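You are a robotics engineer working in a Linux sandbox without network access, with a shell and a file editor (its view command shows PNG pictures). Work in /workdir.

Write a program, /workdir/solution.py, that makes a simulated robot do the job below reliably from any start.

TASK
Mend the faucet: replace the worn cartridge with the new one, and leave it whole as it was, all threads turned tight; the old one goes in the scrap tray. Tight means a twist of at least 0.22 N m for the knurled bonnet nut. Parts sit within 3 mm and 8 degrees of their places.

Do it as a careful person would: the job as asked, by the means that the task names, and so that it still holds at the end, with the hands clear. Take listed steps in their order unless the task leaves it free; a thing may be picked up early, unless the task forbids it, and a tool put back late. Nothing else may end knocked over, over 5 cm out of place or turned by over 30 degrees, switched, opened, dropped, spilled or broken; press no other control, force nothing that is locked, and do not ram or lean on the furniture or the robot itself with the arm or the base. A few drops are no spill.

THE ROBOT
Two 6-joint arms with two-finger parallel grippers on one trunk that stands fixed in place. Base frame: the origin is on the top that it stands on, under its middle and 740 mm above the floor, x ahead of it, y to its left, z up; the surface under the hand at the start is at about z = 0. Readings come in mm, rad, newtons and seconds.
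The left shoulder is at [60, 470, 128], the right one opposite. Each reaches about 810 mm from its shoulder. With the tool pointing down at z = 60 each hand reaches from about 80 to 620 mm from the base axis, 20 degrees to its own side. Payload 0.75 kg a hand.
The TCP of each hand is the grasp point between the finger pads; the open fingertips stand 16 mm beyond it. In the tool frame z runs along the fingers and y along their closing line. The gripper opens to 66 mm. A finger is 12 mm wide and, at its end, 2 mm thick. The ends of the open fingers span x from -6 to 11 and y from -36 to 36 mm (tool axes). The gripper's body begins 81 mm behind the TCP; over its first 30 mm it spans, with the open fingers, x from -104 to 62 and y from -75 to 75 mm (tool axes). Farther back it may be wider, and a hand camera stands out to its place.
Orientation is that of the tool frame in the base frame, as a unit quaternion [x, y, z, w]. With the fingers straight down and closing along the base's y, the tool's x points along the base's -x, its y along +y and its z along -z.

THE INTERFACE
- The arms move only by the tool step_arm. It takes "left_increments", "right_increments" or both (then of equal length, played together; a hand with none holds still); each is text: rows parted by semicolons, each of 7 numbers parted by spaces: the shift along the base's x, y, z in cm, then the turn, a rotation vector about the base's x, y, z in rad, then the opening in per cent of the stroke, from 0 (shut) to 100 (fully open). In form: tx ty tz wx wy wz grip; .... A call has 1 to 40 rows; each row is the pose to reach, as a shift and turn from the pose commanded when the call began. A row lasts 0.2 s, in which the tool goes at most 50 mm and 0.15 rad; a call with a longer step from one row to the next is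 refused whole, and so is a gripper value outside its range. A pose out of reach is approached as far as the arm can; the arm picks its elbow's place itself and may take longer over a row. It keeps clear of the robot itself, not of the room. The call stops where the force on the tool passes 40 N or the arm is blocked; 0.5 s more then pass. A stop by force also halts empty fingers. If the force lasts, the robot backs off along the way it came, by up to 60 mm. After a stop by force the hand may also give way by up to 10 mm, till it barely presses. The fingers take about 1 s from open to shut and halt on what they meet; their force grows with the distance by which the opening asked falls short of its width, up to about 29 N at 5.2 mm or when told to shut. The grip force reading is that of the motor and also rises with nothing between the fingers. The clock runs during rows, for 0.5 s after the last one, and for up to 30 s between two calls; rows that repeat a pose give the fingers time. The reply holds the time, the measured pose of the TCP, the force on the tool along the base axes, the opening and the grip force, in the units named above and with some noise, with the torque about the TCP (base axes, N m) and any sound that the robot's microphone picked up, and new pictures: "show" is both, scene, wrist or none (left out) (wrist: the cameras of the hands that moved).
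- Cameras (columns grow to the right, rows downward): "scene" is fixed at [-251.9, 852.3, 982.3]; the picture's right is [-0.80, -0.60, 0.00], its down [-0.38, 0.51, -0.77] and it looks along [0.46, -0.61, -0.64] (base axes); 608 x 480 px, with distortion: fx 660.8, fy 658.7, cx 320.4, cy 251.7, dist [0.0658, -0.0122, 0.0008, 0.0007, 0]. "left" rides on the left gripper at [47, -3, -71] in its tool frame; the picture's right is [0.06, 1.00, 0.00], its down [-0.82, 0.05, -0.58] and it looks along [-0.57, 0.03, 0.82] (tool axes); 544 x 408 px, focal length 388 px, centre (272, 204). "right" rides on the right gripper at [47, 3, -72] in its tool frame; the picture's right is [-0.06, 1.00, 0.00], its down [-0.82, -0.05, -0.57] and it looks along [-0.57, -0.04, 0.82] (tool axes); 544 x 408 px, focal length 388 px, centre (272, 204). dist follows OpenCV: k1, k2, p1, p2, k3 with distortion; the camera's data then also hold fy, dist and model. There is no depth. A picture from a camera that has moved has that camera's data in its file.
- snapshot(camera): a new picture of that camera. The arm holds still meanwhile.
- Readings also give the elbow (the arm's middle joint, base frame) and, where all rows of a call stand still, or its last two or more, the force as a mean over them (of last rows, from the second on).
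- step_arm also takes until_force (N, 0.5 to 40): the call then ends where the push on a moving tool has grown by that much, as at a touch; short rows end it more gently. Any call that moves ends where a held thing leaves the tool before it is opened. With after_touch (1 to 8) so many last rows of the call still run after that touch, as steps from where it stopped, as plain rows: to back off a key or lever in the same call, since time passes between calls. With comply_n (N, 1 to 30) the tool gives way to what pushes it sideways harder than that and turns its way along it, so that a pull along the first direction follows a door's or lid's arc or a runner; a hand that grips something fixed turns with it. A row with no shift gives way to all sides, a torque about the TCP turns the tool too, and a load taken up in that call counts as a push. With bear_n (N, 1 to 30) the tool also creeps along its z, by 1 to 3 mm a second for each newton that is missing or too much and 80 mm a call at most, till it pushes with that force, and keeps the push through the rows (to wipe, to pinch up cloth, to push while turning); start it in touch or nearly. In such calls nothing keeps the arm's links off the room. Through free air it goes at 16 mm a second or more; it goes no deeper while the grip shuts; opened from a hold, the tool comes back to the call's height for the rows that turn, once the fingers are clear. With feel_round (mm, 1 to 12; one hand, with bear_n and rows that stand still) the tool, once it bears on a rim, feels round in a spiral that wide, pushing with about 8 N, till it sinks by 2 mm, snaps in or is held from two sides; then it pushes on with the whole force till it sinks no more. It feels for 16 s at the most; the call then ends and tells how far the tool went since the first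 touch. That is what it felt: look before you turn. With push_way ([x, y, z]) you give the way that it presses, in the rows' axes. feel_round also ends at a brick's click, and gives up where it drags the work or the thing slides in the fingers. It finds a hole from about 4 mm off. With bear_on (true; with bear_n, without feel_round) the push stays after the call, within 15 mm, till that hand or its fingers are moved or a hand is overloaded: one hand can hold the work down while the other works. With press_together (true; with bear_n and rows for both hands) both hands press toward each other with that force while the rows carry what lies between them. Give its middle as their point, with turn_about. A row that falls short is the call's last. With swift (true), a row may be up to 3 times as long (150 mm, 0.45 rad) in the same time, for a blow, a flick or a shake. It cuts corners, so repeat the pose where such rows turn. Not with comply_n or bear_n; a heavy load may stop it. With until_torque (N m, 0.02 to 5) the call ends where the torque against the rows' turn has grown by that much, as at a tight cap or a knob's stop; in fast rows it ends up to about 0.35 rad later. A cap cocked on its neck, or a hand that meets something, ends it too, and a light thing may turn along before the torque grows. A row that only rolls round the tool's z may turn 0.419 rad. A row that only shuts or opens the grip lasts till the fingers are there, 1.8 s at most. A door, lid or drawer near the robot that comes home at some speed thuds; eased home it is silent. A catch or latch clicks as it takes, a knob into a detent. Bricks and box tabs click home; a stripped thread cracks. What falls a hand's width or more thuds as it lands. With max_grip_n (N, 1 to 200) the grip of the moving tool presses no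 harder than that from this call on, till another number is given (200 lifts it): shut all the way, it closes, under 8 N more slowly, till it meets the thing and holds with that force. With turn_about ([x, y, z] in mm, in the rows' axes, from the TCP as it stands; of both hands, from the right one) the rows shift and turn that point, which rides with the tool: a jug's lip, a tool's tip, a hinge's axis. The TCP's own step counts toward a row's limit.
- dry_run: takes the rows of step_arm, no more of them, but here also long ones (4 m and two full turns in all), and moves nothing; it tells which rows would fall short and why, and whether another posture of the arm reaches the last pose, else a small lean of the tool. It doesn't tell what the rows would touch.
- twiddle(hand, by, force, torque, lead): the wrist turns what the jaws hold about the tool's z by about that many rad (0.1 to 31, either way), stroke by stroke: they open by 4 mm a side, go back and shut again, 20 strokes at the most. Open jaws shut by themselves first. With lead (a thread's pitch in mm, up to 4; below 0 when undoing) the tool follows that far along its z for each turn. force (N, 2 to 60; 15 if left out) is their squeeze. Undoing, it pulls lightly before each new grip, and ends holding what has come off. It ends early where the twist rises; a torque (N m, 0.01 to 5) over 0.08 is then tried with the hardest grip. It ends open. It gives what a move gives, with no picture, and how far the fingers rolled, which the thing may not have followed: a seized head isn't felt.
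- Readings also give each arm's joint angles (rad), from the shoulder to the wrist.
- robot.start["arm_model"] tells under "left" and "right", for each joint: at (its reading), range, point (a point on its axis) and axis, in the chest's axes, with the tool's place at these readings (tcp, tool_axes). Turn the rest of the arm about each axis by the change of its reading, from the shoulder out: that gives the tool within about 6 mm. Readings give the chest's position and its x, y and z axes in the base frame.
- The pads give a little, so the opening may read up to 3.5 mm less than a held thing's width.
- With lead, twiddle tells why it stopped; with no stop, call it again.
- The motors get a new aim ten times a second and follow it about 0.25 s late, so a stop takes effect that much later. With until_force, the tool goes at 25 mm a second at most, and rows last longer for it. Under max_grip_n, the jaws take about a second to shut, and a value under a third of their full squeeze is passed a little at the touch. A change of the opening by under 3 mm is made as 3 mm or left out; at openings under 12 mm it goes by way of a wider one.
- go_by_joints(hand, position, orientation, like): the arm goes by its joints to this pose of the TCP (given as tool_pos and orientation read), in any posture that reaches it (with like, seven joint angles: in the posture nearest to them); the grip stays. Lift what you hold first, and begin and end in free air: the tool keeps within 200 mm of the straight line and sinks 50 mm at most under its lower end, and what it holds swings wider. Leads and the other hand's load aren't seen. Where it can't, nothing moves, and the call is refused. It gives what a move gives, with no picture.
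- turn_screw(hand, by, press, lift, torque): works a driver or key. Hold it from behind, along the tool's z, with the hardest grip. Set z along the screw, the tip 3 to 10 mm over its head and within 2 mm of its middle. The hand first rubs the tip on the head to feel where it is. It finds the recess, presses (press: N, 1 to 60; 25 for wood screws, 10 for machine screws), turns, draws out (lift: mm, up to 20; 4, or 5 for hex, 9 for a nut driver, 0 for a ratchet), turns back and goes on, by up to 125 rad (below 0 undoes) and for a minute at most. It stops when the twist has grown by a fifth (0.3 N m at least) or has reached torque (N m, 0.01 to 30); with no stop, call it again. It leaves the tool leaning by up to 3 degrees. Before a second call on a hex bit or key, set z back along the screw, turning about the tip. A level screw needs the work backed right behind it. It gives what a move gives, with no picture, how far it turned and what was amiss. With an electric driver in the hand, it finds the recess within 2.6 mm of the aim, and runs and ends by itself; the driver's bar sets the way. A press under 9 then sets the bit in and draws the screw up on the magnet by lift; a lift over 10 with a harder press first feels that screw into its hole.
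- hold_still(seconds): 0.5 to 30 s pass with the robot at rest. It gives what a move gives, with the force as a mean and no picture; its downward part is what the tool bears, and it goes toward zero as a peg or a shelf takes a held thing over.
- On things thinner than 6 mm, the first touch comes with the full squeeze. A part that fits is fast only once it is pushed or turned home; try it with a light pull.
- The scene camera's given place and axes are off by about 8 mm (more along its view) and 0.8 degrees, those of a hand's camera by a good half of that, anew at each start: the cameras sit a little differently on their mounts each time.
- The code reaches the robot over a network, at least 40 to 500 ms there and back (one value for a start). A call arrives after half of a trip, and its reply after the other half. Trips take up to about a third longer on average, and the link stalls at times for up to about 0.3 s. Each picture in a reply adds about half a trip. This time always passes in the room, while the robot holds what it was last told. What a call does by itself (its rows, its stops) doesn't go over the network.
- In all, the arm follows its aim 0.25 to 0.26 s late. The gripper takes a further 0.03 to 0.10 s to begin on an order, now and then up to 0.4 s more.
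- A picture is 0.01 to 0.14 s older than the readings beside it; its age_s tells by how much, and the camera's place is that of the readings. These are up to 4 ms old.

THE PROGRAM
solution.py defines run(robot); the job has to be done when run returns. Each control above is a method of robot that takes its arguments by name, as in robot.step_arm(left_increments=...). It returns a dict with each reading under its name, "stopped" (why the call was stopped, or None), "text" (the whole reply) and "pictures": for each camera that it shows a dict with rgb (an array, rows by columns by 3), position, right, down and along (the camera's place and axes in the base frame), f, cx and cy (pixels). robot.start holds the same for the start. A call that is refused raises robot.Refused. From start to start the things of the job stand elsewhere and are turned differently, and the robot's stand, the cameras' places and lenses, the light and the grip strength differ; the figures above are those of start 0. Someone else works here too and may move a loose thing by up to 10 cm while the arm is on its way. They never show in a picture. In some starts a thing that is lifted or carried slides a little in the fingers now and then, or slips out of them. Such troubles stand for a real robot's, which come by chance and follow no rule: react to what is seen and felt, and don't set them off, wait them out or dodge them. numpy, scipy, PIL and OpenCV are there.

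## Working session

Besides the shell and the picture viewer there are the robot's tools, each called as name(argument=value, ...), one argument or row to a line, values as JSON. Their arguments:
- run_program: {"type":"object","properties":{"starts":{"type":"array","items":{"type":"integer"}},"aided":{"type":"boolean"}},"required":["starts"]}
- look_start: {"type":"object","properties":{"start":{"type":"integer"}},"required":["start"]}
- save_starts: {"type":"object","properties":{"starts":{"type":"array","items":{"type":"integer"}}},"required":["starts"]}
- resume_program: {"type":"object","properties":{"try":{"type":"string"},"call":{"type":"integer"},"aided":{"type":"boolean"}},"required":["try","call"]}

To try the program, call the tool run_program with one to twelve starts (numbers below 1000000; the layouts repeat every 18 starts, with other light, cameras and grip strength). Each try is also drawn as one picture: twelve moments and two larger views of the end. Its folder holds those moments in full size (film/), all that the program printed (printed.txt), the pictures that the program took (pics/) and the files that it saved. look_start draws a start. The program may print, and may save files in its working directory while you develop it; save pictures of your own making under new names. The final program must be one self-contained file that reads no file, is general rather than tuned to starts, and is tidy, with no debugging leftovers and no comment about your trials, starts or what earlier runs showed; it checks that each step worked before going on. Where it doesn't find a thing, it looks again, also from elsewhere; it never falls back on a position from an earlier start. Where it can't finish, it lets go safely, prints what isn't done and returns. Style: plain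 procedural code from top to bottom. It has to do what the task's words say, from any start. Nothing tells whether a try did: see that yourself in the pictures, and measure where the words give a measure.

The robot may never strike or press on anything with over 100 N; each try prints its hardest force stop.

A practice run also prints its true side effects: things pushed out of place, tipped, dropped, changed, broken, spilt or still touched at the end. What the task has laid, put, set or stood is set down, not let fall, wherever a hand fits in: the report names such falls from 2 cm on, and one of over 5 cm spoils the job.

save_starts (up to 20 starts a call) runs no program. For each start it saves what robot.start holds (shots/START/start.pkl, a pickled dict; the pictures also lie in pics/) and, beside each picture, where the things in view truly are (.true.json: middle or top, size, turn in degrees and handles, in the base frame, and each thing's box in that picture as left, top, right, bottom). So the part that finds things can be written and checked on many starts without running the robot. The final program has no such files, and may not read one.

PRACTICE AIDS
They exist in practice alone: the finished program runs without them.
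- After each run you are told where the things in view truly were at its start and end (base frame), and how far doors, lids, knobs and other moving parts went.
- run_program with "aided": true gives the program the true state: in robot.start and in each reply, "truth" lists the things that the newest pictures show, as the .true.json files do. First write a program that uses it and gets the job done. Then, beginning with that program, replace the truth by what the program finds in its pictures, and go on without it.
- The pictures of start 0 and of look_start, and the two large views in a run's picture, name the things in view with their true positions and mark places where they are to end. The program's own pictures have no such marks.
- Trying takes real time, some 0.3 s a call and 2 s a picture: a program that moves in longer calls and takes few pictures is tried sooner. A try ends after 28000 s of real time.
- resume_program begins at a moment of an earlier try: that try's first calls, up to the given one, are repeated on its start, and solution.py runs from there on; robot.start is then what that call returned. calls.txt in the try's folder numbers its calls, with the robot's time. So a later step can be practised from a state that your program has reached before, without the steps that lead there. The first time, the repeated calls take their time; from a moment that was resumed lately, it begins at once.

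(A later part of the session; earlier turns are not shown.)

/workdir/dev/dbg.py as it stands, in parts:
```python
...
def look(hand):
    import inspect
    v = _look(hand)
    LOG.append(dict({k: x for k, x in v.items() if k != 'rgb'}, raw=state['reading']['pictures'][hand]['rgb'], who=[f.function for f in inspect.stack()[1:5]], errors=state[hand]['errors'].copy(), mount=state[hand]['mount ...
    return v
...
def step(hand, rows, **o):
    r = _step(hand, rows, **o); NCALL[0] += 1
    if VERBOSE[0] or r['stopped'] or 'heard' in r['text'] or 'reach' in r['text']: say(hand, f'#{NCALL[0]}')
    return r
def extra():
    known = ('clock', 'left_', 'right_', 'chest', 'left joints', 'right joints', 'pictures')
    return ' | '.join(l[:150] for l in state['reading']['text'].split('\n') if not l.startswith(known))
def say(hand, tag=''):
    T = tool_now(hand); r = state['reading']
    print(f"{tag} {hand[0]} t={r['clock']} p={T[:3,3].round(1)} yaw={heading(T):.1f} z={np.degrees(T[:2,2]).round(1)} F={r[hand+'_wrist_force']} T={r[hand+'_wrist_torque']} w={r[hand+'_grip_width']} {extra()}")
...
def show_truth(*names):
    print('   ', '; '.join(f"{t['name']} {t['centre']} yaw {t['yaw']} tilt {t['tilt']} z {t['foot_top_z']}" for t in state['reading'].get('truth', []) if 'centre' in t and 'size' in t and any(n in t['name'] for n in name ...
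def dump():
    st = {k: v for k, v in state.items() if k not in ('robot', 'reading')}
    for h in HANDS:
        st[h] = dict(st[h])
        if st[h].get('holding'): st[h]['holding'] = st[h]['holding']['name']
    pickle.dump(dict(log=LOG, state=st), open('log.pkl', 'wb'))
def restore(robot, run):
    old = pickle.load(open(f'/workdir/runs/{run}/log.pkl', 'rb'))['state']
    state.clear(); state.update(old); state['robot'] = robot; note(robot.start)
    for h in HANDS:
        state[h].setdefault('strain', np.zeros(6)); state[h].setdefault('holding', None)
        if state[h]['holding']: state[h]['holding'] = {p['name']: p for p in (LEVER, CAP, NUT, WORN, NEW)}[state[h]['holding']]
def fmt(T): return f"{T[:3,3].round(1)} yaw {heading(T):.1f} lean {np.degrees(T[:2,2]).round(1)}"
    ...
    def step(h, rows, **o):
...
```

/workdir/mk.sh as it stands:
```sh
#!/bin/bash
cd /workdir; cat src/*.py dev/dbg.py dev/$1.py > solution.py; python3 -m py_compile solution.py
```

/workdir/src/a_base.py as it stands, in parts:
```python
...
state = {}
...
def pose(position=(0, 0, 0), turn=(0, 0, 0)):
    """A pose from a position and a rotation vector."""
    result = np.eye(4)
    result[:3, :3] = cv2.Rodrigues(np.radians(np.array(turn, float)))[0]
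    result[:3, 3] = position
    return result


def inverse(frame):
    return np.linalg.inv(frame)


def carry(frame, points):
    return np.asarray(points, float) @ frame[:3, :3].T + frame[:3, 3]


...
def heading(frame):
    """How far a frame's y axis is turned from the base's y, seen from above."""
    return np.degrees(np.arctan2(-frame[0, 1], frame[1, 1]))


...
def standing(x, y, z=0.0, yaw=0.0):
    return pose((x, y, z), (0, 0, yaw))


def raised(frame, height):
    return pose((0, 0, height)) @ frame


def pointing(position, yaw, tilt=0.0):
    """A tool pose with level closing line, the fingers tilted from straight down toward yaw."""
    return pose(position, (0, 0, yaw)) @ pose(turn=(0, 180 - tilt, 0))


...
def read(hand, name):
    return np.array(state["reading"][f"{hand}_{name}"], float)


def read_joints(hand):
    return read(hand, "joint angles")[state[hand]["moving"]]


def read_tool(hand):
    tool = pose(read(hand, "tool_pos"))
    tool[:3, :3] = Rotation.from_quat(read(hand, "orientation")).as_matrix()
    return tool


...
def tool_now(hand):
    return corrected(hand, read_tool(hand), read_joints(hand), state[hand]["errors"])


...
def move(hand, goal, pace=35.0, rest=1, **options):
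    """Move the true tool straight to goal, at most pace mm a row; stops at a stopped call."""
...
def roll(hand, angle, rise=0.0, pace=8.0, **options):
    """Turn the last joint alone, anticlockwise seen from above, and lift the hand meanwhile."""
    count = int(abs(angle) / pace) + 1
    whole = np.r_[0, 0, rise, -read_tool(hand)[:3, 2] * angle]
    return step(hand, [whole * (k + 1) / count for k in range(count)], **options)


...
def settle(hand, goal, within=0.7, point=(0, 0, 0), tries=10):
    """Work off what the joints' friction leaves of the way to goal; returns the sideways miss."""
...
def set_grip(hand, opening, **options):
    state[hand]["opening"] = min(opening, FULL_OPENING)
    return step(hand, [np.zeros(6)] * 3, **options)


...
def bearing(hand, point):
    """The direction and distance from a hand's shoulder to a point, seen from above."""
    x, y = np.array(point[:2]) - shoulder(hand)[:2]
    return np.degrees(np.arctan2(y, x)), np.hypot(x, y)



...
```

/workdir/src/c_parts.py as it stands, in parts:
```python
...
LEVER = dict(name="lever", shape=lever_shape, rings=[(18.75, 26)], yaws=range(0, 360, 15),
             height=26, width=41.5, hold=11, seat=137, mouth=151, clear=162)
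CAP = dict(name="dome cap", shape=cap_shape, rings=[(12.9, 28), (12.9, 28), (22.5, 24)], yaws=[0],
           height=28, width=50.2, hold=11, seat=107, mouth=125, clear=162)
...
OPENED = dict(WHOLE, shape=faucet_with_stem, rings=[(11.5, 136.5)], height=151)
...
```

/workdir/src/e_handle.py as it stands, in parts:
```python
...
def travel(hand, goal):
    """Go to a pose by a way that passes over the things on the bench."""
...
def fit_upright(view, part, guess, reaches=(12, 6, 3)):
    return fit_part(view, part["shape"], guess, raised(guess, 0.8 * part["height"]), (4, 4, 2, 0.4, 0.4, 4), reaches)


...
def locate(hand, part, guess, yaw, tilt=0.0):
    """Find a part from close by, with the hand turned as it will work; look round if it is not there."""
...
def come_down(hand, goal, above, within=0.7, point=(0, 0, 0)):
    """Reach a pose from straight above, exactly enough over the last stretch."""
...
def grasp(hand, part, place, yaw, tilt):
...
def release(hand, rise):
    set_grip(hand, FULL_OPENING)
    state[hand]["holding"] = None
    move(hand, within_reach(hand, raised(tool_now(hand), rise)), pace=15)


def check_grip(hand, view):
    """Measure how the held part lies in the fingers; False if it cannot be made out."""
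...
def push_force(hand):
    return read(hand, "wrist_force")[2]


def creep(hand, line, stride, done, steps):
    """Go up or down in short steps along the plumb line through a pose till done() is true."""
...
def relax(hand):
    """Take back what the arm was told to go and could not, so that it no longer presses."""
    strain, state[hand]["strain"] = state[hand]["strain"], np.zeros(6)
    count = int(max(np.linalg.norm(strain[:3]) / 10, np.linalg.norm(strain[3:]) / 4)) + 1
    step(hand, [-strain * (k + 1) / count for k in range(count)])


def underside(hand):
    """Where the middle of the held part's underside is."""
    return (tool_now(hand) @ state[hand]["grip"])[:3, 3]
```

resume_program(
  try="021_start4",
  call=395,
)

```text
start 4: the program ran to its end; ended at 805 s after 44 calls; force stops 0; side effects: wj bonnet is still touched; picture: runs/022_start4/film.png
truly, at the start (base frame, mm): faucet middle [277.0, 62.0, 59.0], turned -56.0 degrees; new cartridge middle [330.0, 356.0, 37.0], turned -140.0 degrees; chrome dome cap middle [306.0, 81.0, 121.0], turned -56.0 degrees; chrome lever handle middle [274.0, 60.0, 150.0], turned -56.0 degrees; white parts tray middle [311.0, 322.0, 8.0], turned -114.0 degrees; faucet leaflet middle [593.0, 187.0, 133.0], turned -98.0 degrees; scrap tray middle [332.0, -322.0, 15.0], turned -101.0 degrees
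truly, at the end (base frame, mm): faucet middle [276.0, 64.0, 59.0], turned -55.0 degrees; new cartridge middle [304.0, 84.0, 118.0], turned -54.0 degrees; knurled bonnet nut middle [305.0, 84.0, 155.0], turned 154.0 degrees; chrome dome cap middle [361.0, 194.0, 14.0], turned -39.0 degrees; chrome lever handle middle [165.0, 198.0, 13.0], turned -101.0 degrees; worn cartridge middle [421.0, 106.0, 33.0], turned -67.0 degrees; scrap tray top [332.0, -322.0, 4.0], turned -101.0 degrees; white parts tray middle [311.0, 322.0, 8.0], turned -114.0 degrees; faucet leaflet middle [593.0, 187.0, 133.0], turned -98.0 degrees; scrap tray middle [332.0, -322.0, 15.0], turned -101.0 degrees
.  0. ] lag=[-0.32  1.21 -0.42 -0.04  0.26  0.18] q=[57.3  18.38 77.7  81.77] p=[302.9  91.1 160.9] F=[0.0, 1.7, -0.3]
run      n= 1 row=[0.  0.  2.5 0.  0.  0. ] lag=[-0.33  1.14 -0.77  0.01  0.27  0.17] q=[57.31 18.38 77.66 82.21] p=[302.2  92.2 161.1] F=[-2.1, 3.6, -2.9]
run      n= 1 row=[0.  0.  2.5 0.  0.  0. ] lag=[-0.27  1.05 -0.69 -0.11  0.07  0.29] q=[57.25 18.42 77.19 82.86] p=[302.1  92.5 163.3] F=[-3.0, 2.8, -2.5]
run      n= 1 row=[0.  0.  2.5 0.  0.  0. ] lag=[-0.29  1.04 -0.49 -0.05 -0.01  0.26] q=[57.27 18.38 76.59 83.39] p=[302.4  92.1 166.7] F=[-3.0, 4.7, -3.3]
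run      n= 1 row=[0.  0.  2.5 0.  0.  0. ] lag=[-0.33  1.03 -0.35  0.   -0.04  0.21] q=[57.31 18.34 76.04 83.88] p=[302.5  91.7 169.9] F=[-3.3, 3.4, -2.3]
run      n= 1 row=[0.  0.  2.5 0.  0.  0. ] lag=[-0.35  1.01 -0.71  0.06  0.19  0.14] q=[57.33 18.32 75.99 84.1 ] p=[302.3  92.1 170.3] F=[-2.5, 2.6, -2.8]
run      n= 1 row=[0.  0.  2.5 0.  0.  0. ] lag=[-0.28  0.93 -0.39 -0.05 -0.    0.27] q=[57.26 18.36 75.25 84.76] p=[302.8  91.7 173.9] F=[-3.0, 4.0, -3.1]
run      n= 1 row=[0.  0.  2.5 0.  0.  0. ] lag=[-0.3   0.84 -0.55 -0.    0.09  0.36] q=[57.28 18.41 74.99 85.12] p=[302.7  91.9 174.8] F=[-3.0, 3.4, -3.2]
run      n= 1 row=[ 0.   0.  -2.5  0.   0.   0. ] lag=[-0.29  0.87 -0.11  0.   -0.12  0.26] q=[57.26 18.42 74.97 84.87] p=[303.3  91.2 174.9] F=[-0.6, 0.3, -0.2]
run      n= 1 row=[ 0.   0.  -2.5  0.   0.   0. ] lag=[-0.31  0.95  0.22  0.01 -0.28  0.22] q=[57.29 18.38 75.05 84.57] p=[303.5  90.5 174.7] F=[0.5, -2.4, 1.4]
run      n= 1 row=[ 0.   0.  -2.5  0.   0.   0. ] lag=[-0.23  0.97  0.37 -0.09 -0.39  0.31] q=[57.2  18.4  75.32 84.23] p=[303.9  90.6 173.1] F=[1.5, -2.9, 0.9]
run      n= 1 row=[ 0.   0.  -2.5  0.   0.   0. ] lag=[-0.24  1.06  0.13 -0.04 -0.14  0.29] q=[57.22 18.36 75.97 83.53] p=[303.8  90.7 170.1] F=[1.3, -2.5, 1.7]
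run      n= 1 row=[ 0.   0.  -2.5  0.   0.   0. ] lag=[-0.25  1.11  0.14 -0.04 -0.2   0.29] q=[57.22 18.36 76.36 83.13] p=[303.7  90.8 168. ] F=[1.6, -2.2, 1.8]
run      n= 1 row=[ 0.   0.  -2.5  0.   0.   0. ] lag=[-0.32  1.12  0.42  0.07 -0.29  0.14] q=[57.3  18.4  76.47 82.77] p=[304.   90.  167.1] F=[0.5, -0.8, 1.1]
run      n= 1 row=[ 0.   0.  -2.5  0.   0.   0. ] lag=[-0.28  1.23  0.3   0.02 -0.11  0.19] q=[57.25 18.36 76.99 82.15] p=[304.2  90.  164.8] F=[0.4, -1.4, 1.5]
run      n= 1 row=[ 0.   0.  -2.5  0.   0.   0. ] lag=[-0.29  1.26  0.34  0.02 -0.19  0.18] q=[57.26 18.39 77.33 81.78] p=[304.1  90.  162.8] F=[0.5, -1.2, 1.1]
```

```bash
cat /workdir/runs/022_start4/printed.txt
```

```text
[303.8   91.06 173.32]
move     n= 2 row=[-0.8  3.3  5.7 -0.3 -0.6  0. ] lag=[-0.01 -0.47  0.45  0.09 -0.24  0.16] q=[57.26 18.85 68.39 91.24] p=[304.7  90.1 205.9] F=[1.5, -4.6, -0.8]
move     n= 1 row=[ -0.8   0.8 -18.6  -0.3  -0.1   0.3] lag=[-0.05 -0.71  1.48  0.25 -0.95  0.26] q=[57.29 18.58 71.66 87.87] p=[304.8  89.9 190.9] F=[4.9, -6.9, 1.7]
settle   n= 1 row=[-0.8  0.9 -2.8 -0.   0.1  0.1] lag=[-0.08 -0.56  1.3   0.27 -0.8   0.35] q=[57.29 18.24 72.68 87.15] p=[303.7  90.9 188.2] F=[5.5, -5.7, 1.5]
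move     n= 2 row=[  0.2   0.  -14.9   0.1   0.1   0.3] lag=[-0.13 -0.14  0.93  0.06 -0.46  0.6 ] q=[57.29 18.09 75.49 84.22] p=[302.7  90.8 174.7] F=[3.9, -5.9, 0.4]
nudge    n= 1 row=[ 0.8  0.3 -0.   0.1 -0.2  0.2] lag=[-0.11 -0.11  0.85 -0.19 -0.5   0.87] q=[57.27 18.06 75.56 84.19] p=[302.7  91.  174.6] F=[4.3, -6.7, 0.3]
nudge    n= 1 row=[ 0.8  0.1 -0.   0.  -0.2  0.2] lag=[-0.18 -0.14  0.87  0.11 -0.59  0.66] q=[57.34 18.08 75.55 84.17] p=[303.8  91.7 174.4] F=[3.0, -3.1, 0.9]
nudge    n= 1 row=[-0.1 -0.4  0.  -0.1  0.  -0.1] lag=[-0.19 -0.1   0.84  0.2  -0.68  0.59] q=[57.35 18.05 75.58 84.17] p=[303.7  91.8 174.5] F=[1.7, -3.5, -0.5]
nudge    n= 1 row=[-0.  -0.5  0.  -0.1  0.  -0.1] lag=[-0.17 -0.1   0.67  0.28 -0.36  0.56] q=[57.33 18.05 75.76 83.74] p=[304.3  91.2 173.6] F=[4.9, -6.7, 1.1]
nudge    n= 1 row=[-0.5  0.  -0.   0.   0.1 -0. ] lag=[-0.18  0.13  0.29  0.39 -0.15  0.51] q=[57.34 17.81 76.13 83.6 ] p=[303.5  92.  173.5] F=[5.3, -6.6, 1.3]
nudge    n= 1 row=[ 0.1 -0.6  0.  -0.2 -0.  -0. ] lag=[-0.18  0.17  0.25  0.48 -0.31  0.46] q=[57.34 17.79 76.17 83.59] p=[303.4  92.1 173.5] F=[2.4, -3.4, -0.2]
nudge    n= 1 row=[ 0.1 -0.7  0.  -0.2 -0.  -0. ] lag=[-0.14  0.25  0.13  0.15  0.01  0.51] q=[57.3  17.7  76.3  83.08] p=[303.2  90.5 173.5] F=[3.7, -6.0, 0.7]
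nudge    n= 1 row=[ 0.3  0.6 -0.   0.2 -0.1 -0. ] lag=[-0.11  0.28  0.09 -0.12  0.16  0.54] q=[57.27 17.67 76.33 83.02] p=[303.1  90.5 173.6] F=[3.5, -5.6, 0.4]
nudge    n= 1 row=[ 0.4  0.7 -0.   0.2 -0.1 -0. ] lag=[-0.16  0.22  0.21  0.14 -0.42  0.44] q=[57.32 17.73 76.21 83.71] p=[303.2  92.6 173.7] F=[0.2, 0.3, -2.2]
nudge    n= 1 row=[ 0.4 -1.1  0.  -0.3 -0.1 -0. ] lag=[-0.2   0.24  0.23  0.34 -0.32  0.34] q=[57.35 17.71 76.2  83.28] p=[304.1  91.4 174. ] F=[1.7, -3.6, -0.9]
0.52460077728574
look     n= 2 row=[0. 0. 0. 0. 0. 0.] lag=[-0.22  0.32  0.15  0.39 -0.22  0.32] q=[57.38 17.63 76.27 83.18] p=[304.   91.4 174.2] F=[1.0, -1.9, -0.9]
run      n=10 row=[0. 0. 0. 0. 0. 0.] lag=[-0.25  0.35  0.16  0.39 -0.26  0.28] q=[57.41 17.6  76.27 83.21] p=[303.8  91.5 174.5] F=[1.3, -1.4, -1.5]
run      n=10 row=[0. 0. 0. 0. 0. 0.] lag=[-0.23  0.47  0.04  0.34 -0.1   0.31] q=[57.39 17.48 76.39 83.05] p=[303.8  91.4 174.8] F=[0.3, -1.6, -1.2]
run      n=10 row=[0. 0. 0. 0. 0. 0.] lag=[-0.23  0.43  0.14  0.34 -0.16  0.31] q=[57.39 17.53 76.29 83.11] p=[303.9  91.3 175. ] F=[1.8, -0.5, -1.7]
creep    n= 3 row=[-0.   0.  -2.5  0.3  0.4 -0. ] lag=[-0.27  0.79  0.12  0.08 -0.05  0.28] q=[57.37 17.56 76.17 83.24] p=[302.9  90.6 175.3] F=[0.3, -2.1, -0.6]
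creep    n= 3 row=[ 0.2  0.2 -2.5  0.4  0.3 -0. ] lag=[-0.32  1.18 -0.01  0.12  0.03  0.22] q=[57.38 17.55 76.19 83.38] p=[302.6  91.  175.2] F=[-0.6, 0.7, -0.4]
creep    n= 3 row=[ 0.3  0.1 -2.5  0.4  0.2 -0. ] lag=[-0.33  1.26 -0.23  0.   -0.11  0.22] q=[57.35 17.85 76.33 83.67] p=[301.8  92.1 172.2] F=[-4.9, 6.1, -2.9]
creep    n= 3 row=[ 0.9 -0.4 -2.5  0.1  0.  -0. ] lag=[-0.33  1.11  0.   -0.04 -0.32  0.21] q=[57.31 18.31 76.09 83.7 ] p=[302.6  91.3 169.8] F=[-4.2, 5.0, -1.2]
run      n= 1 row=[ 0.   0.  -2.5  0.   0.   0. ] lag=[-0.34  1.22  0.36 -0.03 -0.27  0.19] q=[57.31 18.25 76.14 83.21] p=[303.4  90.  170.1] F=[-0.4, -0.3, 0.5]
run      n= 1 row=[ 0.   0.  -2.5  0.   0.   0. ] lag=[-0.38  1.23  0.62  0.08 -0.33  0.13] q=[57.36 18.3  76.27 82.81] p=[303.9  89.3 168.9] F=[-0.5, -0.4, 0.5]
run      n= 1 row=[ 0.   0.  -2.5  0.   0.   0. ] lag=[-0.37  1.32  0.33  0.08 -0.13  0.08] q=[57.35 18.27 76.96 82.16] p=[303.7  89.7 165.7] F=[0.0, -0.6, 0.9]
run      n= 1 row=[ 0.   0.  -2.5  0.   0.   0. ] lag=[-0.36  1.32 -0.05  0.07 -0.01  0.1 ] q=[57.34 18.33 77.72 81.6 ] p=[303.2  90.6 161.2] F=[1.3, -1.6, 1.0]
run      n= 1 row=[0.  0.  2.5 0.  0.  0. ] lag=[-0.32  1.21 -0.42 -0.04  0.26  0.18] q=[57.3  18.38 77.7  81.77] p=[302.9  91.1 160.9] F=[0.0, 1.7, -0.3]
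run      n= 1 row=[0.  0.  2.5 0.  0.  0. ] lag=[-0.33  1.14 -0.77  0.01  0.27  0.17] q=[57.31 18.38 77.66 82.21] p=[302.2  92.2 161.1] F=[-2.1, 3.6, -2.9]
run      n= 1 row=[0.  0.  2.5 0.  0.  0. ] lag=[-0.27  1.05 -0.69 -0.11  0.07  0.29] q=[57.25 18.42 77.19 82.86] p=[302.1  92.5 163.3] F=[-3.0, 2.8, -2.5]
run      n= 1 row=[0.  0.  2.5 0.  0.  0. ] lag=[-0.29  1.04 -0.49 -0.05 -0.01  0.26] q=[57.27 18.38 76.59 83.39] p=[302.4  92.1 166.7] F=[-3.0, 4.7, -3.3]
run      n= 1 row=[0.  0.  2.5 0.  0.  0. ] lag=[-0.33  1.03 -0.35  0.   -0.04  0.21] q=[57.31 18.34 76.04 83.88] p=[302.5  91.7 169.9] F=[-3.3, 3.4, -2.3]
run      n= 1 row=[0.  0.  2.5 0.  0.  0. ] lag=[-0.35  1.01 -0.71  0.06  0.19  0.14] q=[57.33 18.32 75.99 84.1 ] p=[302.3  92.1 170.3] F=[-2.5, 2.6, -2.8]
run      n= 1 row=[0.  0.  2.5 0.  0.  0. ] lag=[-0.28  0.93 -0.39 -0.05 -0.    0.27] q=[57.26 18.36 75.25 84.76] p=[302.8  91.7 173.9] F=[-3.0, 4.0, -3.1]
run      n= 1 row=[0.  0.  2.5 0.  0.  0. ] lag=[-0.3   0.84 -0.55 -0.    0.09  0.36] q=[57.28 18.41 74.99 85.12] p=[302.7  91.9 174.8] F=[-3.0, 3.4, -3.2]
run      n= 1 row=[ 0.   0.  -2.5  0.   0.   0. ] lag=[-0.29  0.87 -0.11  0.   -0.12  0.26] q=[57.26 18.42 74.97 84.87] p=[303.3  91.2 174.9] F=[-0.6, 0.3, -0.2]
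run      n= 1 row=[ 0.   0.  -2.5  0.   0.   0. ] lag=[-0.31  0.95  0.22  0.01 -0.28  0.22] q=[57.29 18.38 75.05 84.57] p=[303.5  90.5 174.7] F=[0.5, -2.4, 1.4]
run      n= 1 row=[ 0.   0.  -2.5  0.   0.   0. ] lag=[-0.23  0.97  0.37 -0.09 -0.39  0.31] q=[57.2  18.4  75.32 84.23] p=[303.9  90.6 173.1] F=[1.5, -2.9, 0.9]
run      n= 1 row=[ 0.   0.  -2.5  0.   0.   0. ] lag=[-0.24  1.06  0.13 -0.04 -0.14  0.29] q=[57.22 18.36 75.97 83.53] p=[303.8  90.7 170.1] F=[1.3, -2.5, 1.7]
run      n= 1 row=[ 0.   0.  -2.5  0.   0.   0. ] lag=[-0.25  1.11  0.14 -0.04 -0.2   0.29] q=[57.22 18.36 76.36 83.13] p=[303.7  90.8 168. ] F=[1.6, -2.2, 1.8]
run      n= 1 row=[ 0.   0.  -2.5  0.   0.   0. ] lag=[-0.32  1.12  0.42  0.07 -0.29  0.14] q=[57.3  18.4  76.47 82.77] p=[304.   90.  167.1] F=[0.5, -0.8, 1.1]
run      n= 1 row=[ 0.   0.  -2.5  0.   0.   0. ] lag=[-0.28  1.23  0.3   0.02 -0.11  0.19] q=[57.25 18.36 76.99 82.15] p=[304.2  90.  164.8] F=[0.4, -1.4, 1.5]
run      n= 1 row=[ 0.   0.  -2.5  0.   0.   0. ] lag=[-0.29  1.26  0.34  0.02 -0.19  0.18] q=[57.26 18.39 77.33 81.78] p=[304.1  90.  162.8] F=[0.5, -1.2, 1.1]
```

```bash
cd /workdir; cat > dev/e16.py <<'E'
def run(robot):
    restore(robot, '021_start4')
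    hand = 'left'; arm = state[hand]
    F = arm['faucet']; o = bearing(hand, F[:2, 3])[0]
    try:
        r = roll(hand, -150, -0.6, until_torque=0.2); say(hand, str(underside(hand).round(1)))
        relax(hand); say(hand, 'relaxed')
        z = tool_now(hand)[2, 3]
        for k in range(5):
            set_grip(hand, 58); say(hand, 'open')
            roll(hand, 300, pace=23)
            g = pointing(F[:3, 3] + (0, 0, z), heading(tool_now(hand)))
            print(settle(hand, g, 1.0), read_joints(hand))
            set_grip(hand, 0); say(hand, 'shut')
            y0 = read_joints(hand)[5]
            r = roll(hand, -300, -1.25, until_torque=0.15); say(hand, str(underside(hand).round(1)))
            print('turned', np.degrees(read_joints(hand)[5] - y0), r['text'].replace('\n', ' | ')[:400] if r['stopped'] else '')
            z -= 1.25
            look(hand); show_truth('nut', 'faucet')
            if r['stopped']: break
        for k in range(6):
            step(hand, [np.r_[0, 0, 0, read_tool(hand)[:3, 2] * 1.0]] * 3); say(hand, f'{np.degrees(read_joints(hand)[5]):.2f}')
            if abs(read(hand, 'wrist_torque')[2]) > 0.5: break
        look(hand); show_truth('nut', 'faucet')
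    finally:
        dump()
E
./mk.sh e16
```

```text
(no output)
```

resume_program(
  try="021_start4",
  call=395,
  aided=true,
)

```text
start 4: the program ran to its end; ended at 842 s after 36 calls; force stops 0; side effects: wj bonnet is still touched; picture: runs/023_start4/film.png
truly, at the start (base frame, mm): faucet middle [277.0, 62.0, 59.0], turned -56.0 degrees; new cartridge middle [330.0, 356.0, 37.0], turned -140.0 degrees; chrome dome cap middle [306.0, 81.0, 121.0], turned -56.0 degrees; chrome lever handle middle [274.0, 60.0, 150.0], turned -56.0 degrees; white parts tray middle [311.0, 322.0, 8.0], turned -114.0 degrees; faucet leaflet middle [593.0, 187.0, 133.0], turned -98.0 degrees; scrap tray middle [332.0, -322.0, 15.0], turned -101.0 degrees
truly, at the end (base frame, mm): faucet middle [276.0, 64.0, 59.0], turned -55.0 degrees; new cartridge middle [304.0, 84.0, 118.0], turned -54.0 degrees; knurled bonnet nut middle [305.0, 85.0, 117.0], turned 149.0 degrees; chrome dome cap middle [361.0, 194.0, 14.0], turned -39.0 degrees; chrome lever handle middle [165.0, 198.0, 13.0], turned -101.0 degrees; worn cartridge middle [421.0, 106.0, 33.0], turned -67.0 degrees; scrap tray top [332.0, -322.0, 4.0], turned -101.0 degrees; white parts tray middle [311.0, 322.0, 8.0], turned -114.0 degrees; faucet leaflet middle [593.0, 187.0, 133.0], turned -98.0 degrees; scrap tray middle [332.0, -322.0, 15.0], turned -101.0 degrees
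05 1.33 2.55]
shut l t=803.7 p=[303.8  91.7 125. ] yaw=91.4 z=[-0.4  0.1] F=[1.4, -5.0, -0.5] T=[0.08, 0.01, 0.01] w=45.4 
[305.   91.2 108.9] l t=815.0 p=[304.8  90.9 125. ] yaw=151.9 z=[0.5 1.9] F=[3.7, -7.3, -0.1] T=[0.11, -0.08, 0.12] w=45.0 
turned -298.5110112631589 
    faucet [276.0, 64.0, 59.0] yaw -55.0 tilt 0 z [0.0, 117.0]; knurled bonnet nut [305.0, 85.0, 117.0] yaw -169.0 tilt 0 z [109.0, 125.0]
open l t=818.4 p=[304.6  91.3 124.8] yaw=151.6 z=[0.5 1.9] F=[4.6, -6.5, 0.2] T=[0.08, 0.03, -0.02] w=58.0 
0.43967576745166614 [1.   0.35 1.43 0.04 1.34 2.55]
shut l t=826.8 p=[303.7  91.7 124.3] yaw=91.0 z=[-0.3  0.6] F=[2.6, -4.7, 0.2] T=[0.13, -0.02, 0.06] w=45.4 
#28 l t=829.2 p=[305.5  93.5 124.5] yaw=45.7 z=[-1.6 -0.3] F=[-0.7, 3.2, 1.2] T=[-0.39, -0.22, -0.27] w=45.2 stopped in row 8 (left hand): the torque grew by the amount asked; the commanded pose is now the measured one
[304.8  93.4 108.5] l t=829.2 p=[305.5  93.5 124.5] yaw=45.7 z=[-1.6 -0.3] F=[-0.7, 3.2, 1.2] T=[-0.39, -0.22, -0.27] w=45.2 stopped in row 8 (left hand): the torque grew by the amount asked; the commanded pose is now the measured one
turned -46.581468744135925 clock: 829.2 | left_tool_pos: [302.9, 83.1, 126.3] | left_orientation: [-0.375, 0.926, -0.017, -0.03] | left_wrist_force: [-0.7, 3.2, 1.2] | left_wrist_torque: [-0.39, -0.22, -0.27] | left_grip_width: 45.2 | left_grip_force: 32.7 | left_joint angles: [0.981, 0.353, 0.0, 1.433, 0.07, 1.337, 1.735] | left_elbow: [149.1, 338.1, 389.1] | right_tool_pos: [189.0, -346.3, 292.4] | right_orientation: [-0.
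    faucet [276.0, 64.0, 59.0] yaw -55.0 tilt 0 z [0.0, 117.0]; knurled bonnet nut [305.0, 85.0, 117.0] yaw 152.0 tilt 0 z [109.0, 125.0]
99.58 l t=832.3 p=[305.5  93.5 124.5] yaw=45.8 z=[-1.6 -0.3] F=[-0.9, 1.9, -0.5] T=[-0.2, -0.12, 0.07] w=45.2 
98.78 l t=833.9 p=[305.5  93.5 124.5] yaw=45.2 z=[-1.6 -0.2] F=[1.0, -2.8, 3.4] T=[0.23, 0.11, 0.27] w=45.2 
98.09 l t=835.4 p=[305.5  93.5 124.5] yaw=44.5 z=[-1.6 -0.2] F=[-1.2, 1.5, 0.1] T=[0.07, 0.03, 0.38] w=45.2 
97.17 l t=837.0 p=[305.5  93.5 124.5] yaw=43.4 z=[-1.6 -0.2] F=[-1.5, 1.3, -0.3] T=[0.03, -0.08, 0.36] w=45.2 
96.09 l t=838.6 p=[305.6  93.4 124.5] yaw=42.5 z=[-1.6 -0.3] F=[1.1, -1.2, 1.3] T=[0.13, 0.01, 0.37] w=45.2 
95.00 l t=840.1 p=[305.6  93.4 124.5] yaw=41.3 z=[-1.7 -0.3] F=[-1.1, 0.2, 0.1] T=[-0.14, -0.22, 0.32] w=45.0 
    faucet [276.0, 64.0, 59.0] yaw -55.0 tilt 0 z [0.0, 117.0]; knurled bonnet nut [305.0, 85.0, 117.0] yaw 149.0 tilt 0 z [109.0, 125.0]
```

```bash
cat /workdir/runs/023_start4/printed.txt | head -30
```

```text
[303.4  92.1 112.6] l t=749.5 p=[303.4  92.1 128.7] yaw=153.2 z=[-0.4  0.7] F=[-2.9, 5.5, 5.2] T=[-0.24, -0.06, 0.13] w=45.4 
relaxed l t=750.7 p=[303.5  91.9 128.7] yaw=152.9 z=[-0.7  1. ] F=[-3.0, 8.7, -2.0] T=[-0.49, 0.14, 0.09] w=45.4 
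open l t=752.5 p=[304.3  90.2 128.9] yaw=152.8 z=[-0.5  0.5] F=[0.6, -0.7, 0.3] T=[0.04, 0.02, 0.06] w=58.3 
0.44591533179839243 [1.   0.35 1.43 0.04 1.33 2.56]
shut l t=760.5 p=[303.8  91.1 126.7] yaw=91.3 z=[0.  0.3] F=[3.4, -4.5, -0.6] T=[0.08, 0.12, -0.09] w=44.8 
[304.9  91.5 111. ] l t=771.0 p=[304.6  91.1 127. ] yaw=152.1 z=[0.9 2. ] F=[2.2, -5.2, 0.0] T=[0.17, -0.09, 0.13] w=44.8 
turned -298.28182814510654 
    faucet [276.0, 64.0, 59.0] yaw -55.0 tilt 0 z [0.0, 117.0]; knurled bonnet nut [305.0, 85.0, 120.0] yaw 63.0 tilt 0 z [112.0, 128.0]
open l t=774.8 p=[304.7  91.1 127. ] yaw=152.0 z=[0.9 2. ] F=[3.0, -4.5, 0.9] T=[0.09, 0.07, 0.09] w=57.8 
0.6757406784057979 [1.   0.36 1.42 0.04 1.35 2.55]
shut l t=781.5 p=[303.8  91.7 126.1] yaw=91.3 z=[-0.4  0.6] F=[1.4, -4.5, -0.1] T=[-0.02, 0.28, -0.08] w=44.8 
[304.5  91.5 109.6] l t=792.5 p=[304.3  91.1 125.7] yaw=151.9 z=[0.9 2.2] F=[1.9, -5.5, 0.8] T=[0.23, 0.0, 0.1] w=44.8 
turned -298.1672365860804 
    faucet [276.0, 64.0, 59.0] yaw -55.0 tilt 0 z [0.0, 117.0]; knurled bonnet nut [305.0, 85.0, 118.0] yaw 127.0 tilt 0 z [110.0, 126.0]
open l t=795.9 p=[303.8  92.  126.1] yaw=151.7 z=[0.8 2.5] F=[0.6, -2.8, -0.8] T=[-0.09, -0.02, 0.05] w=58.0 
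0.07873232455880712 [1.   0.35 1.43 0.05 1.33 2.55]
shut l t=803.7 p=[303.8  91.7 125. ] yaw=91.4 z=[-0.4  0.1] F=[1.4, -5.0, -0.5] T=[0.08, 0.01, 0.01] w=45.4 
[305.   91.2 108.9] l t=815.0 p=[304.8  90.9 125. ] yaw=151.9 z=[0.5 1.9] F=[3.7, -7.3, -0.1] T=[0.11, -0.08, 0.12] w=45.0 
turned -298.5110112631589 
    faucet [276.0, 64.0, 59.0] yaw -55.0 tilt 0 z [0.0, 117.0]; knurled bonnet nut [305.0, 85.0, 117.0] yaw -169.0 tilt 0 z [109.0, 125.0]
open l t=818.4 p=[304.6  91.3 124.8] yaw=151.6 z=[0.5 1.9] F=[4.6, -6.5, 0.2] T=[0.08, 0.03, -0.02] w=58.0 
0.43967576745166614 [1.   0.35 1.43 0.04 1.34 2.55]
shut l t=826.8 p=[303.7  91.7 124.3] yaw=91.0 z=[-0.3  0.6] F=[2.6, -4.7, 0.2] T=[0.13, -0.02, 0.06] w=45.4 
#28 l t=829.2 p=[305.5  93.5 124.5] yaw=45.7 z=[-1.6 -0.3] F=[-0.7, 3.2, 1.2] T=[-0.39, -0.22, -0.27] w=45.2 stopped in row 8 (left hand): the torque grew by the amount asked; the commanded pose is now the measured one
[304.8  93.4 108.5] l t=829.2 p=[305.5  93.5 124.5] yaw=45.7 z=[-1.6 -0.3] F=[-0.7, 3.2, 1.2] T=[-0.39, -0.22, -0.27] w=45.2 stopped in row 8 (left hand): the torque grew by the amount asked; the commanded pose is now the measured one
turned -46.581468744135925 clock: 829.2 | left_tool_pos: [302.9, 83.1, 126.3] | left_orientation: [-0.375, 0.926, -0.017, -0.03] | left_wrist_force: [-0.7, 3.2, 1.2] | left_wrist_torque: [-0.39, -0.22, -0.27] | left_grip_width: 45.2 | left_grip_force: 32.7 | left_joint angles: [0.981, 0.353, 0.0, 1.433, 0.07, 1.337, 1.735] | left_elbow: [149.1, 338.1, 389.1] | right_tool_pos: [189.0, -346.3, 292.4] | right_orientation: [-0.
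    faucet [276.0, 64.0, 59.0] yaw -55.0 tilt 0 z [0.0, 117.0]; knurled bonnet nut [305.0, 85.0, 117.0] yaw 152.0 tilt 0 z [109.0, 125.0]
99.58 l t=832.3 p=[305.5  93.5 124.5] yaw=45.8 z=[-1.6 -0.3] F=[-0.9, 1.9, -0.5] T=[-0.2, -0.12, 0.07] w=45.2 
98.78 l t=833.9 p=[305.5  93.5 124.5] yaw=45.2 z=[-1.6 -0.2] F=[1.0, -2.8, 3.4] T=[0.23, 0.11, 0.27] w=45.2 
98.09 l t=835.4 p=[305.5  93.5 124.5] yaw=44.5 z=[-1.6 -0.2] F=[-1.2, 1.5, 0.1] T=[0.07, 0.03, 0.38] w=45.2 
```

```bash
cd /workdir; tail -1 runs/023_start4/calls.txt; cat > dev/e17.py <<'E'
def run(robot):
    restore(robot, '023_start4')
    hand = 'left'; arm = state[hand]
    try:
        for k in range(24):
            step(hand, [np.r_[0, 0, 0, read_tool(hand)[:3, 2] * 1.5]] * 3)
            print(f"{np.degrees(read_joints(hand)[5]):.2f} {read(hand,'wrist_torque')} {read(hand,'grip_width')} {read(hand,'grip_force')} {extra()}")
            if k % 3 == 2: look(hand); show_truth('nut', 'faucet')
            if abs(read(hand, 'wrist_torque')[2]) > 1.3: break
        look(hand); show_truth('nut', 'faucet')
    finally:
        dump()
E
./mk.sh e17
```

```text
431 841.5 s step_arm
```

resume_program(
  try="023_start4",
  call=431,
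  aided=true,
)

```text
start 4: the program ran to its end; ended at 893 s after 33 calls; force stops 0; side effects: wj bonnet is still touched; picture: runs/024_start4/film.png
truly, at the start (base frame, mm): faucet middle [277.0, 62.0, 59.0], turned -56.0 degrees; new cartridge middle [330.0, 356.0, 37.0], turned -140.0 degrees; chrome dome cap middle [306.0, 81.0, 121.0], turned -56.0 degrees; chrome lever handle middle [274.0, 60.0, 150.0], turned -56.0 degrees; white parts tray middle [311.0, 322.0, 8.0], turned -114.0 degrees; faucet leaflet middle [593.0, 187.0, 133.0], turned -98.0 degrees; scrap tray middle [332.0, -322.0, 15.0], turned -101.0 degrees
truly, at the end (base frame, mm): faucet middle [277.0, 64.0, 59.0], turned -55.0 degrees; new cartridge middle [304.0, 84.0, 118.0], turned -55.0 degrees; knurled bonnet nut middle [305.0, 85.0, 117.0], turned 140.0 degrees; chrome dome cap middle [361.0, 194.0, 14.0], turned -39.0 degrees; chrome lever handle middle [165.0, 198.0, 13.0], turned -101.0 degrees; worn cartridge middle [421.0, 106.0, 33.0], turned -67.0 degrees; scrap tray top [332.0, -322.0, 4.0], turned -101.0 degrees; white parts tray middle [311.0, 322.0, 8.0], turned -114.0 degrees; faucet leaflet middle [593.0, 187.0, 133.0], turned -98.0 degrees; scrap tray middle [332.0, -322.0, 15.0], turned -101.0 degrees
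93.39 [-0.17 -0.2   0.44] 44.8 31.4 
91.90 [ 0.01 -0.11  0.45] 44.8 31.5 
90.70 [ 0.01 -0.11  0.49] 44.8 31.2 
    faucet [276.0, 64.0, 59.0] yaw -55.0 tilt 0 z [0.0, 117.0]; knurled bonnet nut [305.0, 85.0, 117.0] yaw 147.0 tilt 0 z [109.0, 125.0]
89.38 [ 0.06 -0.07  0.56] 44.8 31.6 
87.61 [-0.16 -0.27  0.54] 44.6 30.3 
86.52 [-0.11 -0.2   0.7 ] 44.6 31.1 
    faucet [276.0, 64.0, 59.0] yaw -55.0 tilt 0 z [0.0, 117.0]; knurled bonnet nut [305.0, 85.0, 117.0] yaw 145.0 tilt 0 z [109.0, 125.0]
85.03 [ 0.   -0.12  0.73] 44.6 31.1 
83.71 [ 0.08 -0.14  0.7 ] 44.6 31.4 
81.99 [ 0.13 -0.07  0.75] 44.8 31.2 
    faucet [276.0, 64.0, 59.0] yaw -55.0 tilt 0 z [0.0, 117.0]; knurled bonnet nut [305.0, 85.0, 117.0] yaw 143.0 tilt 0 z [109.0, 125.0]
80.39 [-0.14 -0.15  0.75] 44.8 31.2 
79.41 [-0.23 -0.07  0.89] 45.0 32.0 
77.58 [-0.23 -0.05  0.76] 45.0 31.8 
    faucet [276.0, 64.0, 59.0] yaw -55.0 tilt 0 z [0.0, 117.0]; knurled bonnet nut [305.0, 85.0, 117.0] yaw 142.0 tilt 0 z [109.0, 125.0]
75.57 [0.12 0.09 0.57] 45.2 32.2 
74.31 [-0.11 -0.01  0.68] 45.2 31.7 
72.99 [-0.26 -0.09  0.62] 45.2 32.2 
    faucet [276.0, 64.0, 59.0] yaw -55.0 tilt 0 z [0.0, 117.0]; knurled bonnet nut [305.0, 85.0, 117.0] yaw 142.0 tilt 0 z [109.0, 125.0]
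70.59 [0.27 0.13 0.36] 44.8 31.4 
69.10 [0.24 0.   0.34] 44.6 30.9 
67.90 [0.09 0.07 0.47] 44.5 30.6 
    faucet [276.0, 64.0, 59.0] yaw -55.0 tilt 0 z [0.0, 117.0]; knurled bonnet nut [305.0, 85.0, 117.0] yaw 141.0 tilt 0 z [109.0, 125.0]
66.29 [0.06 0.05 0.62] 44.5 29.6 
64.97 [0.17 0.03 0.57] 44.5 30.3 
63.20 [0.09 0.02 0.61] 44.5 29.4 
    faucet [276.0, 64.0, 59.0] yaw -55.0 tilt 0 z [0.0, 117.0]; knurled bonnet nut [305.0, 85.0, 117.0] yaw 141.0 tilt 0 z [109.0, 125.0]
61.99 [-0.16 -0.09  0.58] 44.5 29.9 
60.10 [0.58 0.2  0.56] 44.5 29.6 
58.21 [ 0.12 -0.02  0.43] 43.9 28.4 
    faucet [277.0, 64.0, 59.0] yaw -55.0 tilt 0 z [0.0, 117.0]; knurled bonnet nut [305.0, 85.0, 117.0] yaw 140.0 tilt 0 z [109.0, 125.0]
    faucet [277.0, 64.0, 59.0] yaw -55.0 tilt 0 z [0.0, 117.0]; knurled bonnet nut [305.0, 85.0, 117.0] yaw 140.0 tilt 0 z [109.0, 125.0]
```

```bash
cat /workdir/runs/024_start4/printed.txt | head -16
```

```text
93.39 [-0.17 -0.2   0.44] 44.8 31.4 
91.90 [ 0.01 -0.11  0.45] 44.8 31.5 
90.70 [ 0.01 -0.11  0.49] 44.8 31.2 
    faucet [276.0, 64.0, 59.0] yaw -55.0 tilt 0 z [0.0, 117.0]; knurled bonnet nut [305.0, 85.0, 117.0] yaw 147.0 tilt 0 z [109.0, 125.0]
89.38 [ 0.06 -0.07  0.56] 44.8 31.6 
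87.61 [-0.16 -0.27  0.54] 44.6 30.3 
86.52 [-0.11 -0.2   0.7 ] 44.6 31.1 
    faucet [276.0, 64.0, 59.0] yaw -55.0 tilt 0 z [0.0, 117.0]; knurled bonnet nut [305.0, 85.0, 117.0] yaw 145.0 tilt 0 z [109.0, 125.0]
85.03 [ 0.   -0.12  0.73] 44.6 31.1 
83.71 [ 0.08 -0.14  0.7 ] 44.6 31.4 
81.99 [ 0.13 -0.07  0.75] 44.8 31.2 
    faucet [276.0, 64.0, 59.0] yaw -55.0 tilt 0 z [0.0, 117.0]; knurled bonnet nut [305.0, 85.0, 117.0] yaw 143.0 tilt 0 z [109.0, 125.0]
80.39 [-0.14 -0.15  0.75] 44.8 31.2 
79.41 [-0.23 -0.07  0.89] 45.0 32.0 
77.58 [-0.23 -0.05  0.76] 45.0 31.8 
    faucet [276.0, 64.0, 59.0] yaw -55.0 tilt 0 z [0.0, 117.0]; knurled bonnet nut [305.0, 85.0, 117.0] yaw 142.0 tilt 0 z [109.0, 125.0]
```

```bash
cd /workdir; tail -1 runs/024_start4/calls.txt; cat > dev/e18.py <<'E'
def run(robot):
    restore(robot, '024_start4')
    hand = 'left'; arm = state[hand]
    o = bearing(hand, arm['faucet'][:2, 3])[0]
    try:
        roll(hand, 3); release(hand, 60)
        for part, P in ((CAP, standing(359, 201, 0, 0)), (LEVER, standing(200, 200, 0, -101))):
            F = arm['faucet'] = locate(hand, OPENED, arm['faucet'], o if part is CAP else heading(arm['faucet']) + 90); print(fmt(F))
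            yaw = bearing(hand, P[:2, 3])[0] if part is CAP else heading(P) + 90
            P = locate(hand, part, P, yaw); print(fmt(P))
            if part is LEVER: yaw = heading(P) + 90
            grasp(hand, part, P, yaw, 0); say(hand, 'gripped')
            move(hand, raised(tool_now(hand), 25), pace=8); check_grip(hand, look(hand))
            def goal_at(z):
                if part is LEVER: return raised(F, z) @ inverse(arm['grip'])
                t = pointing((0, 0, 0), o)
                return pose(F[:3, 3] + (0, 0, z) - carry(t, arm['grip'][:3, 3])) @ t
            travel(hand, goal_at(170)); v = look(hand); check_grip(hand, v)
            G, share = fit_upright(v, OPENED, F); print(fmt(G), share); show_truth('faucet', 'cap', 'lever')
            goal = goal_at(part['mouth'] + 3)
            print(come_down(hand, goal, 12, 0.6, arm['grip'][:3, 3])); look(hand); show_truth('faucet', 'cap', 'lever')
            def done():
                say(hand, str(underside(hand).round(1)))
                return push_force(hand) > 28
            arm['strain'] = np.zeros(6)
            creep(hand, goal, -2.5, done, 30)
            check_grip(hand, look(hand)); show_truth('faucet', 'cap', 'lever')
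            relax(hand); release(hand, 50); look(hand); show_truth('faucet', 'cap', 'lever')
    finally:
        dump()
E
./mk.sh e18
```

```text
464 892.7 s step_arm
```

resume_program(
  try="024_start4",
  call=464,
  aided=true,
)

```text
start 4: the program ran to its end; ended at 1089 s after 127 calls; force stops 0; side effects: none; picture: runs/025_start4/film.png
truly, at the start (base frame, mm): faucet middle [277.0, 62.0, 59.0], turned -56.0 degrees; new cartridge middle [330.0, 356.0, 37.0], turned -140.0 degrees; chrome dome cap middle [306.0, 81.0, 121.0], turned -56.0 degrees; chrome lever handle middle [274.0, 60.0, 150.0], turned -56.0 degrees; white parts tray middle [311.0, 322.0, 8.0], turned -114.0 degrees; faucet leaflet middle [593.0, 187.0, 133.0], turned -98.0 degrees; scrap tray middle [332.0, -322.0, 15.0], turned -101.0 degrees
truly, at the end (base frame, mm): faucet middle [277.0, 64.0, 59.0], turned -55.0 degrees; chrome dome cap middle [306.0, 85.0, 121.0], turned -57.0 degrees; chrome lever handle middle [274.0, 63.0, 150.0], turned -55.0 degrees; worn cartridge middle [421.0, 106.0, 33.0], turned -67.0 degrees; scrap tray top [332.0, -322.0, 4.0], turned -101.0 degrees; white parts tray middle [311.0, 322.0, 8.0], turned -114.0 degrees; faucet leaflet middle [593.0, 187.0, 133.0], turned -98.0 degrees; scrap tray middle [332.0, -322.0, 15.0], turned -101.0 degrees
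2 
[304.5  92.8 138.5] l t=1058.0 p=[305.7  93.4 157.1] yaw=36.3 z=[-0.8 -0.6] F=[0.7, -0.5, 0.9] T=[0.07, 0.06, 0.05] w=41.2 
[305.   92.1 136.9] l t=1059.5 p=[306.2  92.8 155.5] yaw=36.2 z=[-0.6 -0.7] F=[2.1, -2.6, 8.6] T=[0.13, 0.09, 0.05] w=41.2 
[305.   91.8 136.9] l t=1061.0 p=[306.1  92.6 155.5] yaw=36.3 z=[-0.4 -1. ] F=[1.9, -2.3, 10.0] T=[0.17, 0.06, 0.05] w=41.2 
[304.9  91.8 136.9] l t=1062.6 p=[305.9  92.6 155.4] yaw=36.3 z=[-0.2 -1.2] F=[1.3, -1.9, 11.8] T=[0.21, 0.18, 0.04] w=41.2 
[304.9  91.7 136.7] l t=1064.2 p=[305.9  92.5 155.3] yaw=36.3 z=[-0.2 -1.2] F=[1.7, -0.4, 13.8] T=[0.24, 0.15, 0.03] w=41.2 
[304.9  91.8 136.7] l t=1065.7 p=[305.9  92.6 155.3] yaw=36.3 z=[-0.2 -1.2] F=[-0.9, 3.8, 11.6] T=[0.02, 0.03, 0.08] w=41.2 
[304.9  91.7 136.6] l t=1067.3 p=[305.9  92.5 155.2] yaw=36.3 z=[-0.2 -1.2] F=[0.0, 1.9, 17.0] T=[0.2, 0.17, 0.08] w=41.2 
[304.9  91.7 136.5] l t=1068.8 p=[305.9  92.6 155.1] yaw=36.3 z=[-0.2 -1.3] F=[-1.6, 1.8, 17.0] T=[0.25, 0.13, 0.05] w=41.2 
[304.9  91.6 136.4] l t=1070.3 p=[305.9  92.5 155. ] yaw=36.3 z=[-0.2 -1.3] F=[-2.6, 5.4, 18.0] T=[0.04, 0.0, 0.07] w=41.2 
#117 l t=1071.9 p=[305.6  93.2 154.1] yaw=36.3 z=[-0.2 -1.2] F=[0.4, 1.6, 21.7] T=[0.5, 0.41, 0.01] w=41.2 heard: snap
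[304.6  92.4 135.6] l t=1071.9 p=[305.6  93.2 154.1] yaw=36.3 z=[-0.2 -1.2] F=[0.4, 1.6, 21.7] T=[0.5, 0.41, 0.01] w=41.2 heard: snap
[304.7  92.2 135.4] l t=1073.4 p=[305.7  93.1 154. ] yaw=36.3 z=[-0.2 -1.2] F=[-4.4, 7.9, 22.2] T=[-0.02, 0.01, 0.03] w=41.2 
[304.7  92.2 135.3] l t=1075.0 p=[305.7  93.1 153.9] yaw=36.3 z=[-0.2 -1.2] F=[-5.1, 9.8, 22.8] T=[-0.01, -0.01, 0.08] w=41.2 
[304.6  92.3 135.2] l t=1076.5 p=[305.7  93.1 153.8] yaw=36.3 z=[-0.4 -1. ] F=[-7.0, 13.6, 24.4] T=[-0.3, -0.18, -0.07] w=41.2 
[304.6  92.3 135.1] l t=1078.1 p=[305.7  93.1 153.7] yaw=36.3 z=[-0.4 -1. ] F=[-6.9, 15.3, 26.0] T=[-0.21, -0.13, -0.15] w=41.2 
[304.7  92.4 135.1] l t=1079.7 p=[305.7  93.1 153.7] yaw=36.2 z=[-0.3 -0.9] F=[-4.1, 9.4, 32.5] T=[0.22, 0.14, -0.17] w=41.0 
   grip 0.87 [ 1.35  0.31 17.89] 17.9] yaw -89.5 lean [-0.6 -0.4]
    faucet [277.0, 64.0, 59.0] yaw -55.0 tilt 0 z [0.0, 117.0]; chrome dome cap [306.0, 85.0, 121.0] yaw -57.0 tilt 0 z [107.0, 135.0]; chrome lever handle [274.0, 63.0, 150.0] yaw -55.0 tilt 0 z [137.0, 163.0]
    faucet [277.0, 64.0, 59.0] yaw -55.0 tilt 0 z [0.0, 117.0]; chrome dome cap [306.0, 85.0, 121.0] yaw -57.0 tilt 0 z [107.0, 135.0]; chrome lever handle [274.0, 63.0, 150.0] yaw -55.0 tilt 0 z [137.0, 163.0]
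```

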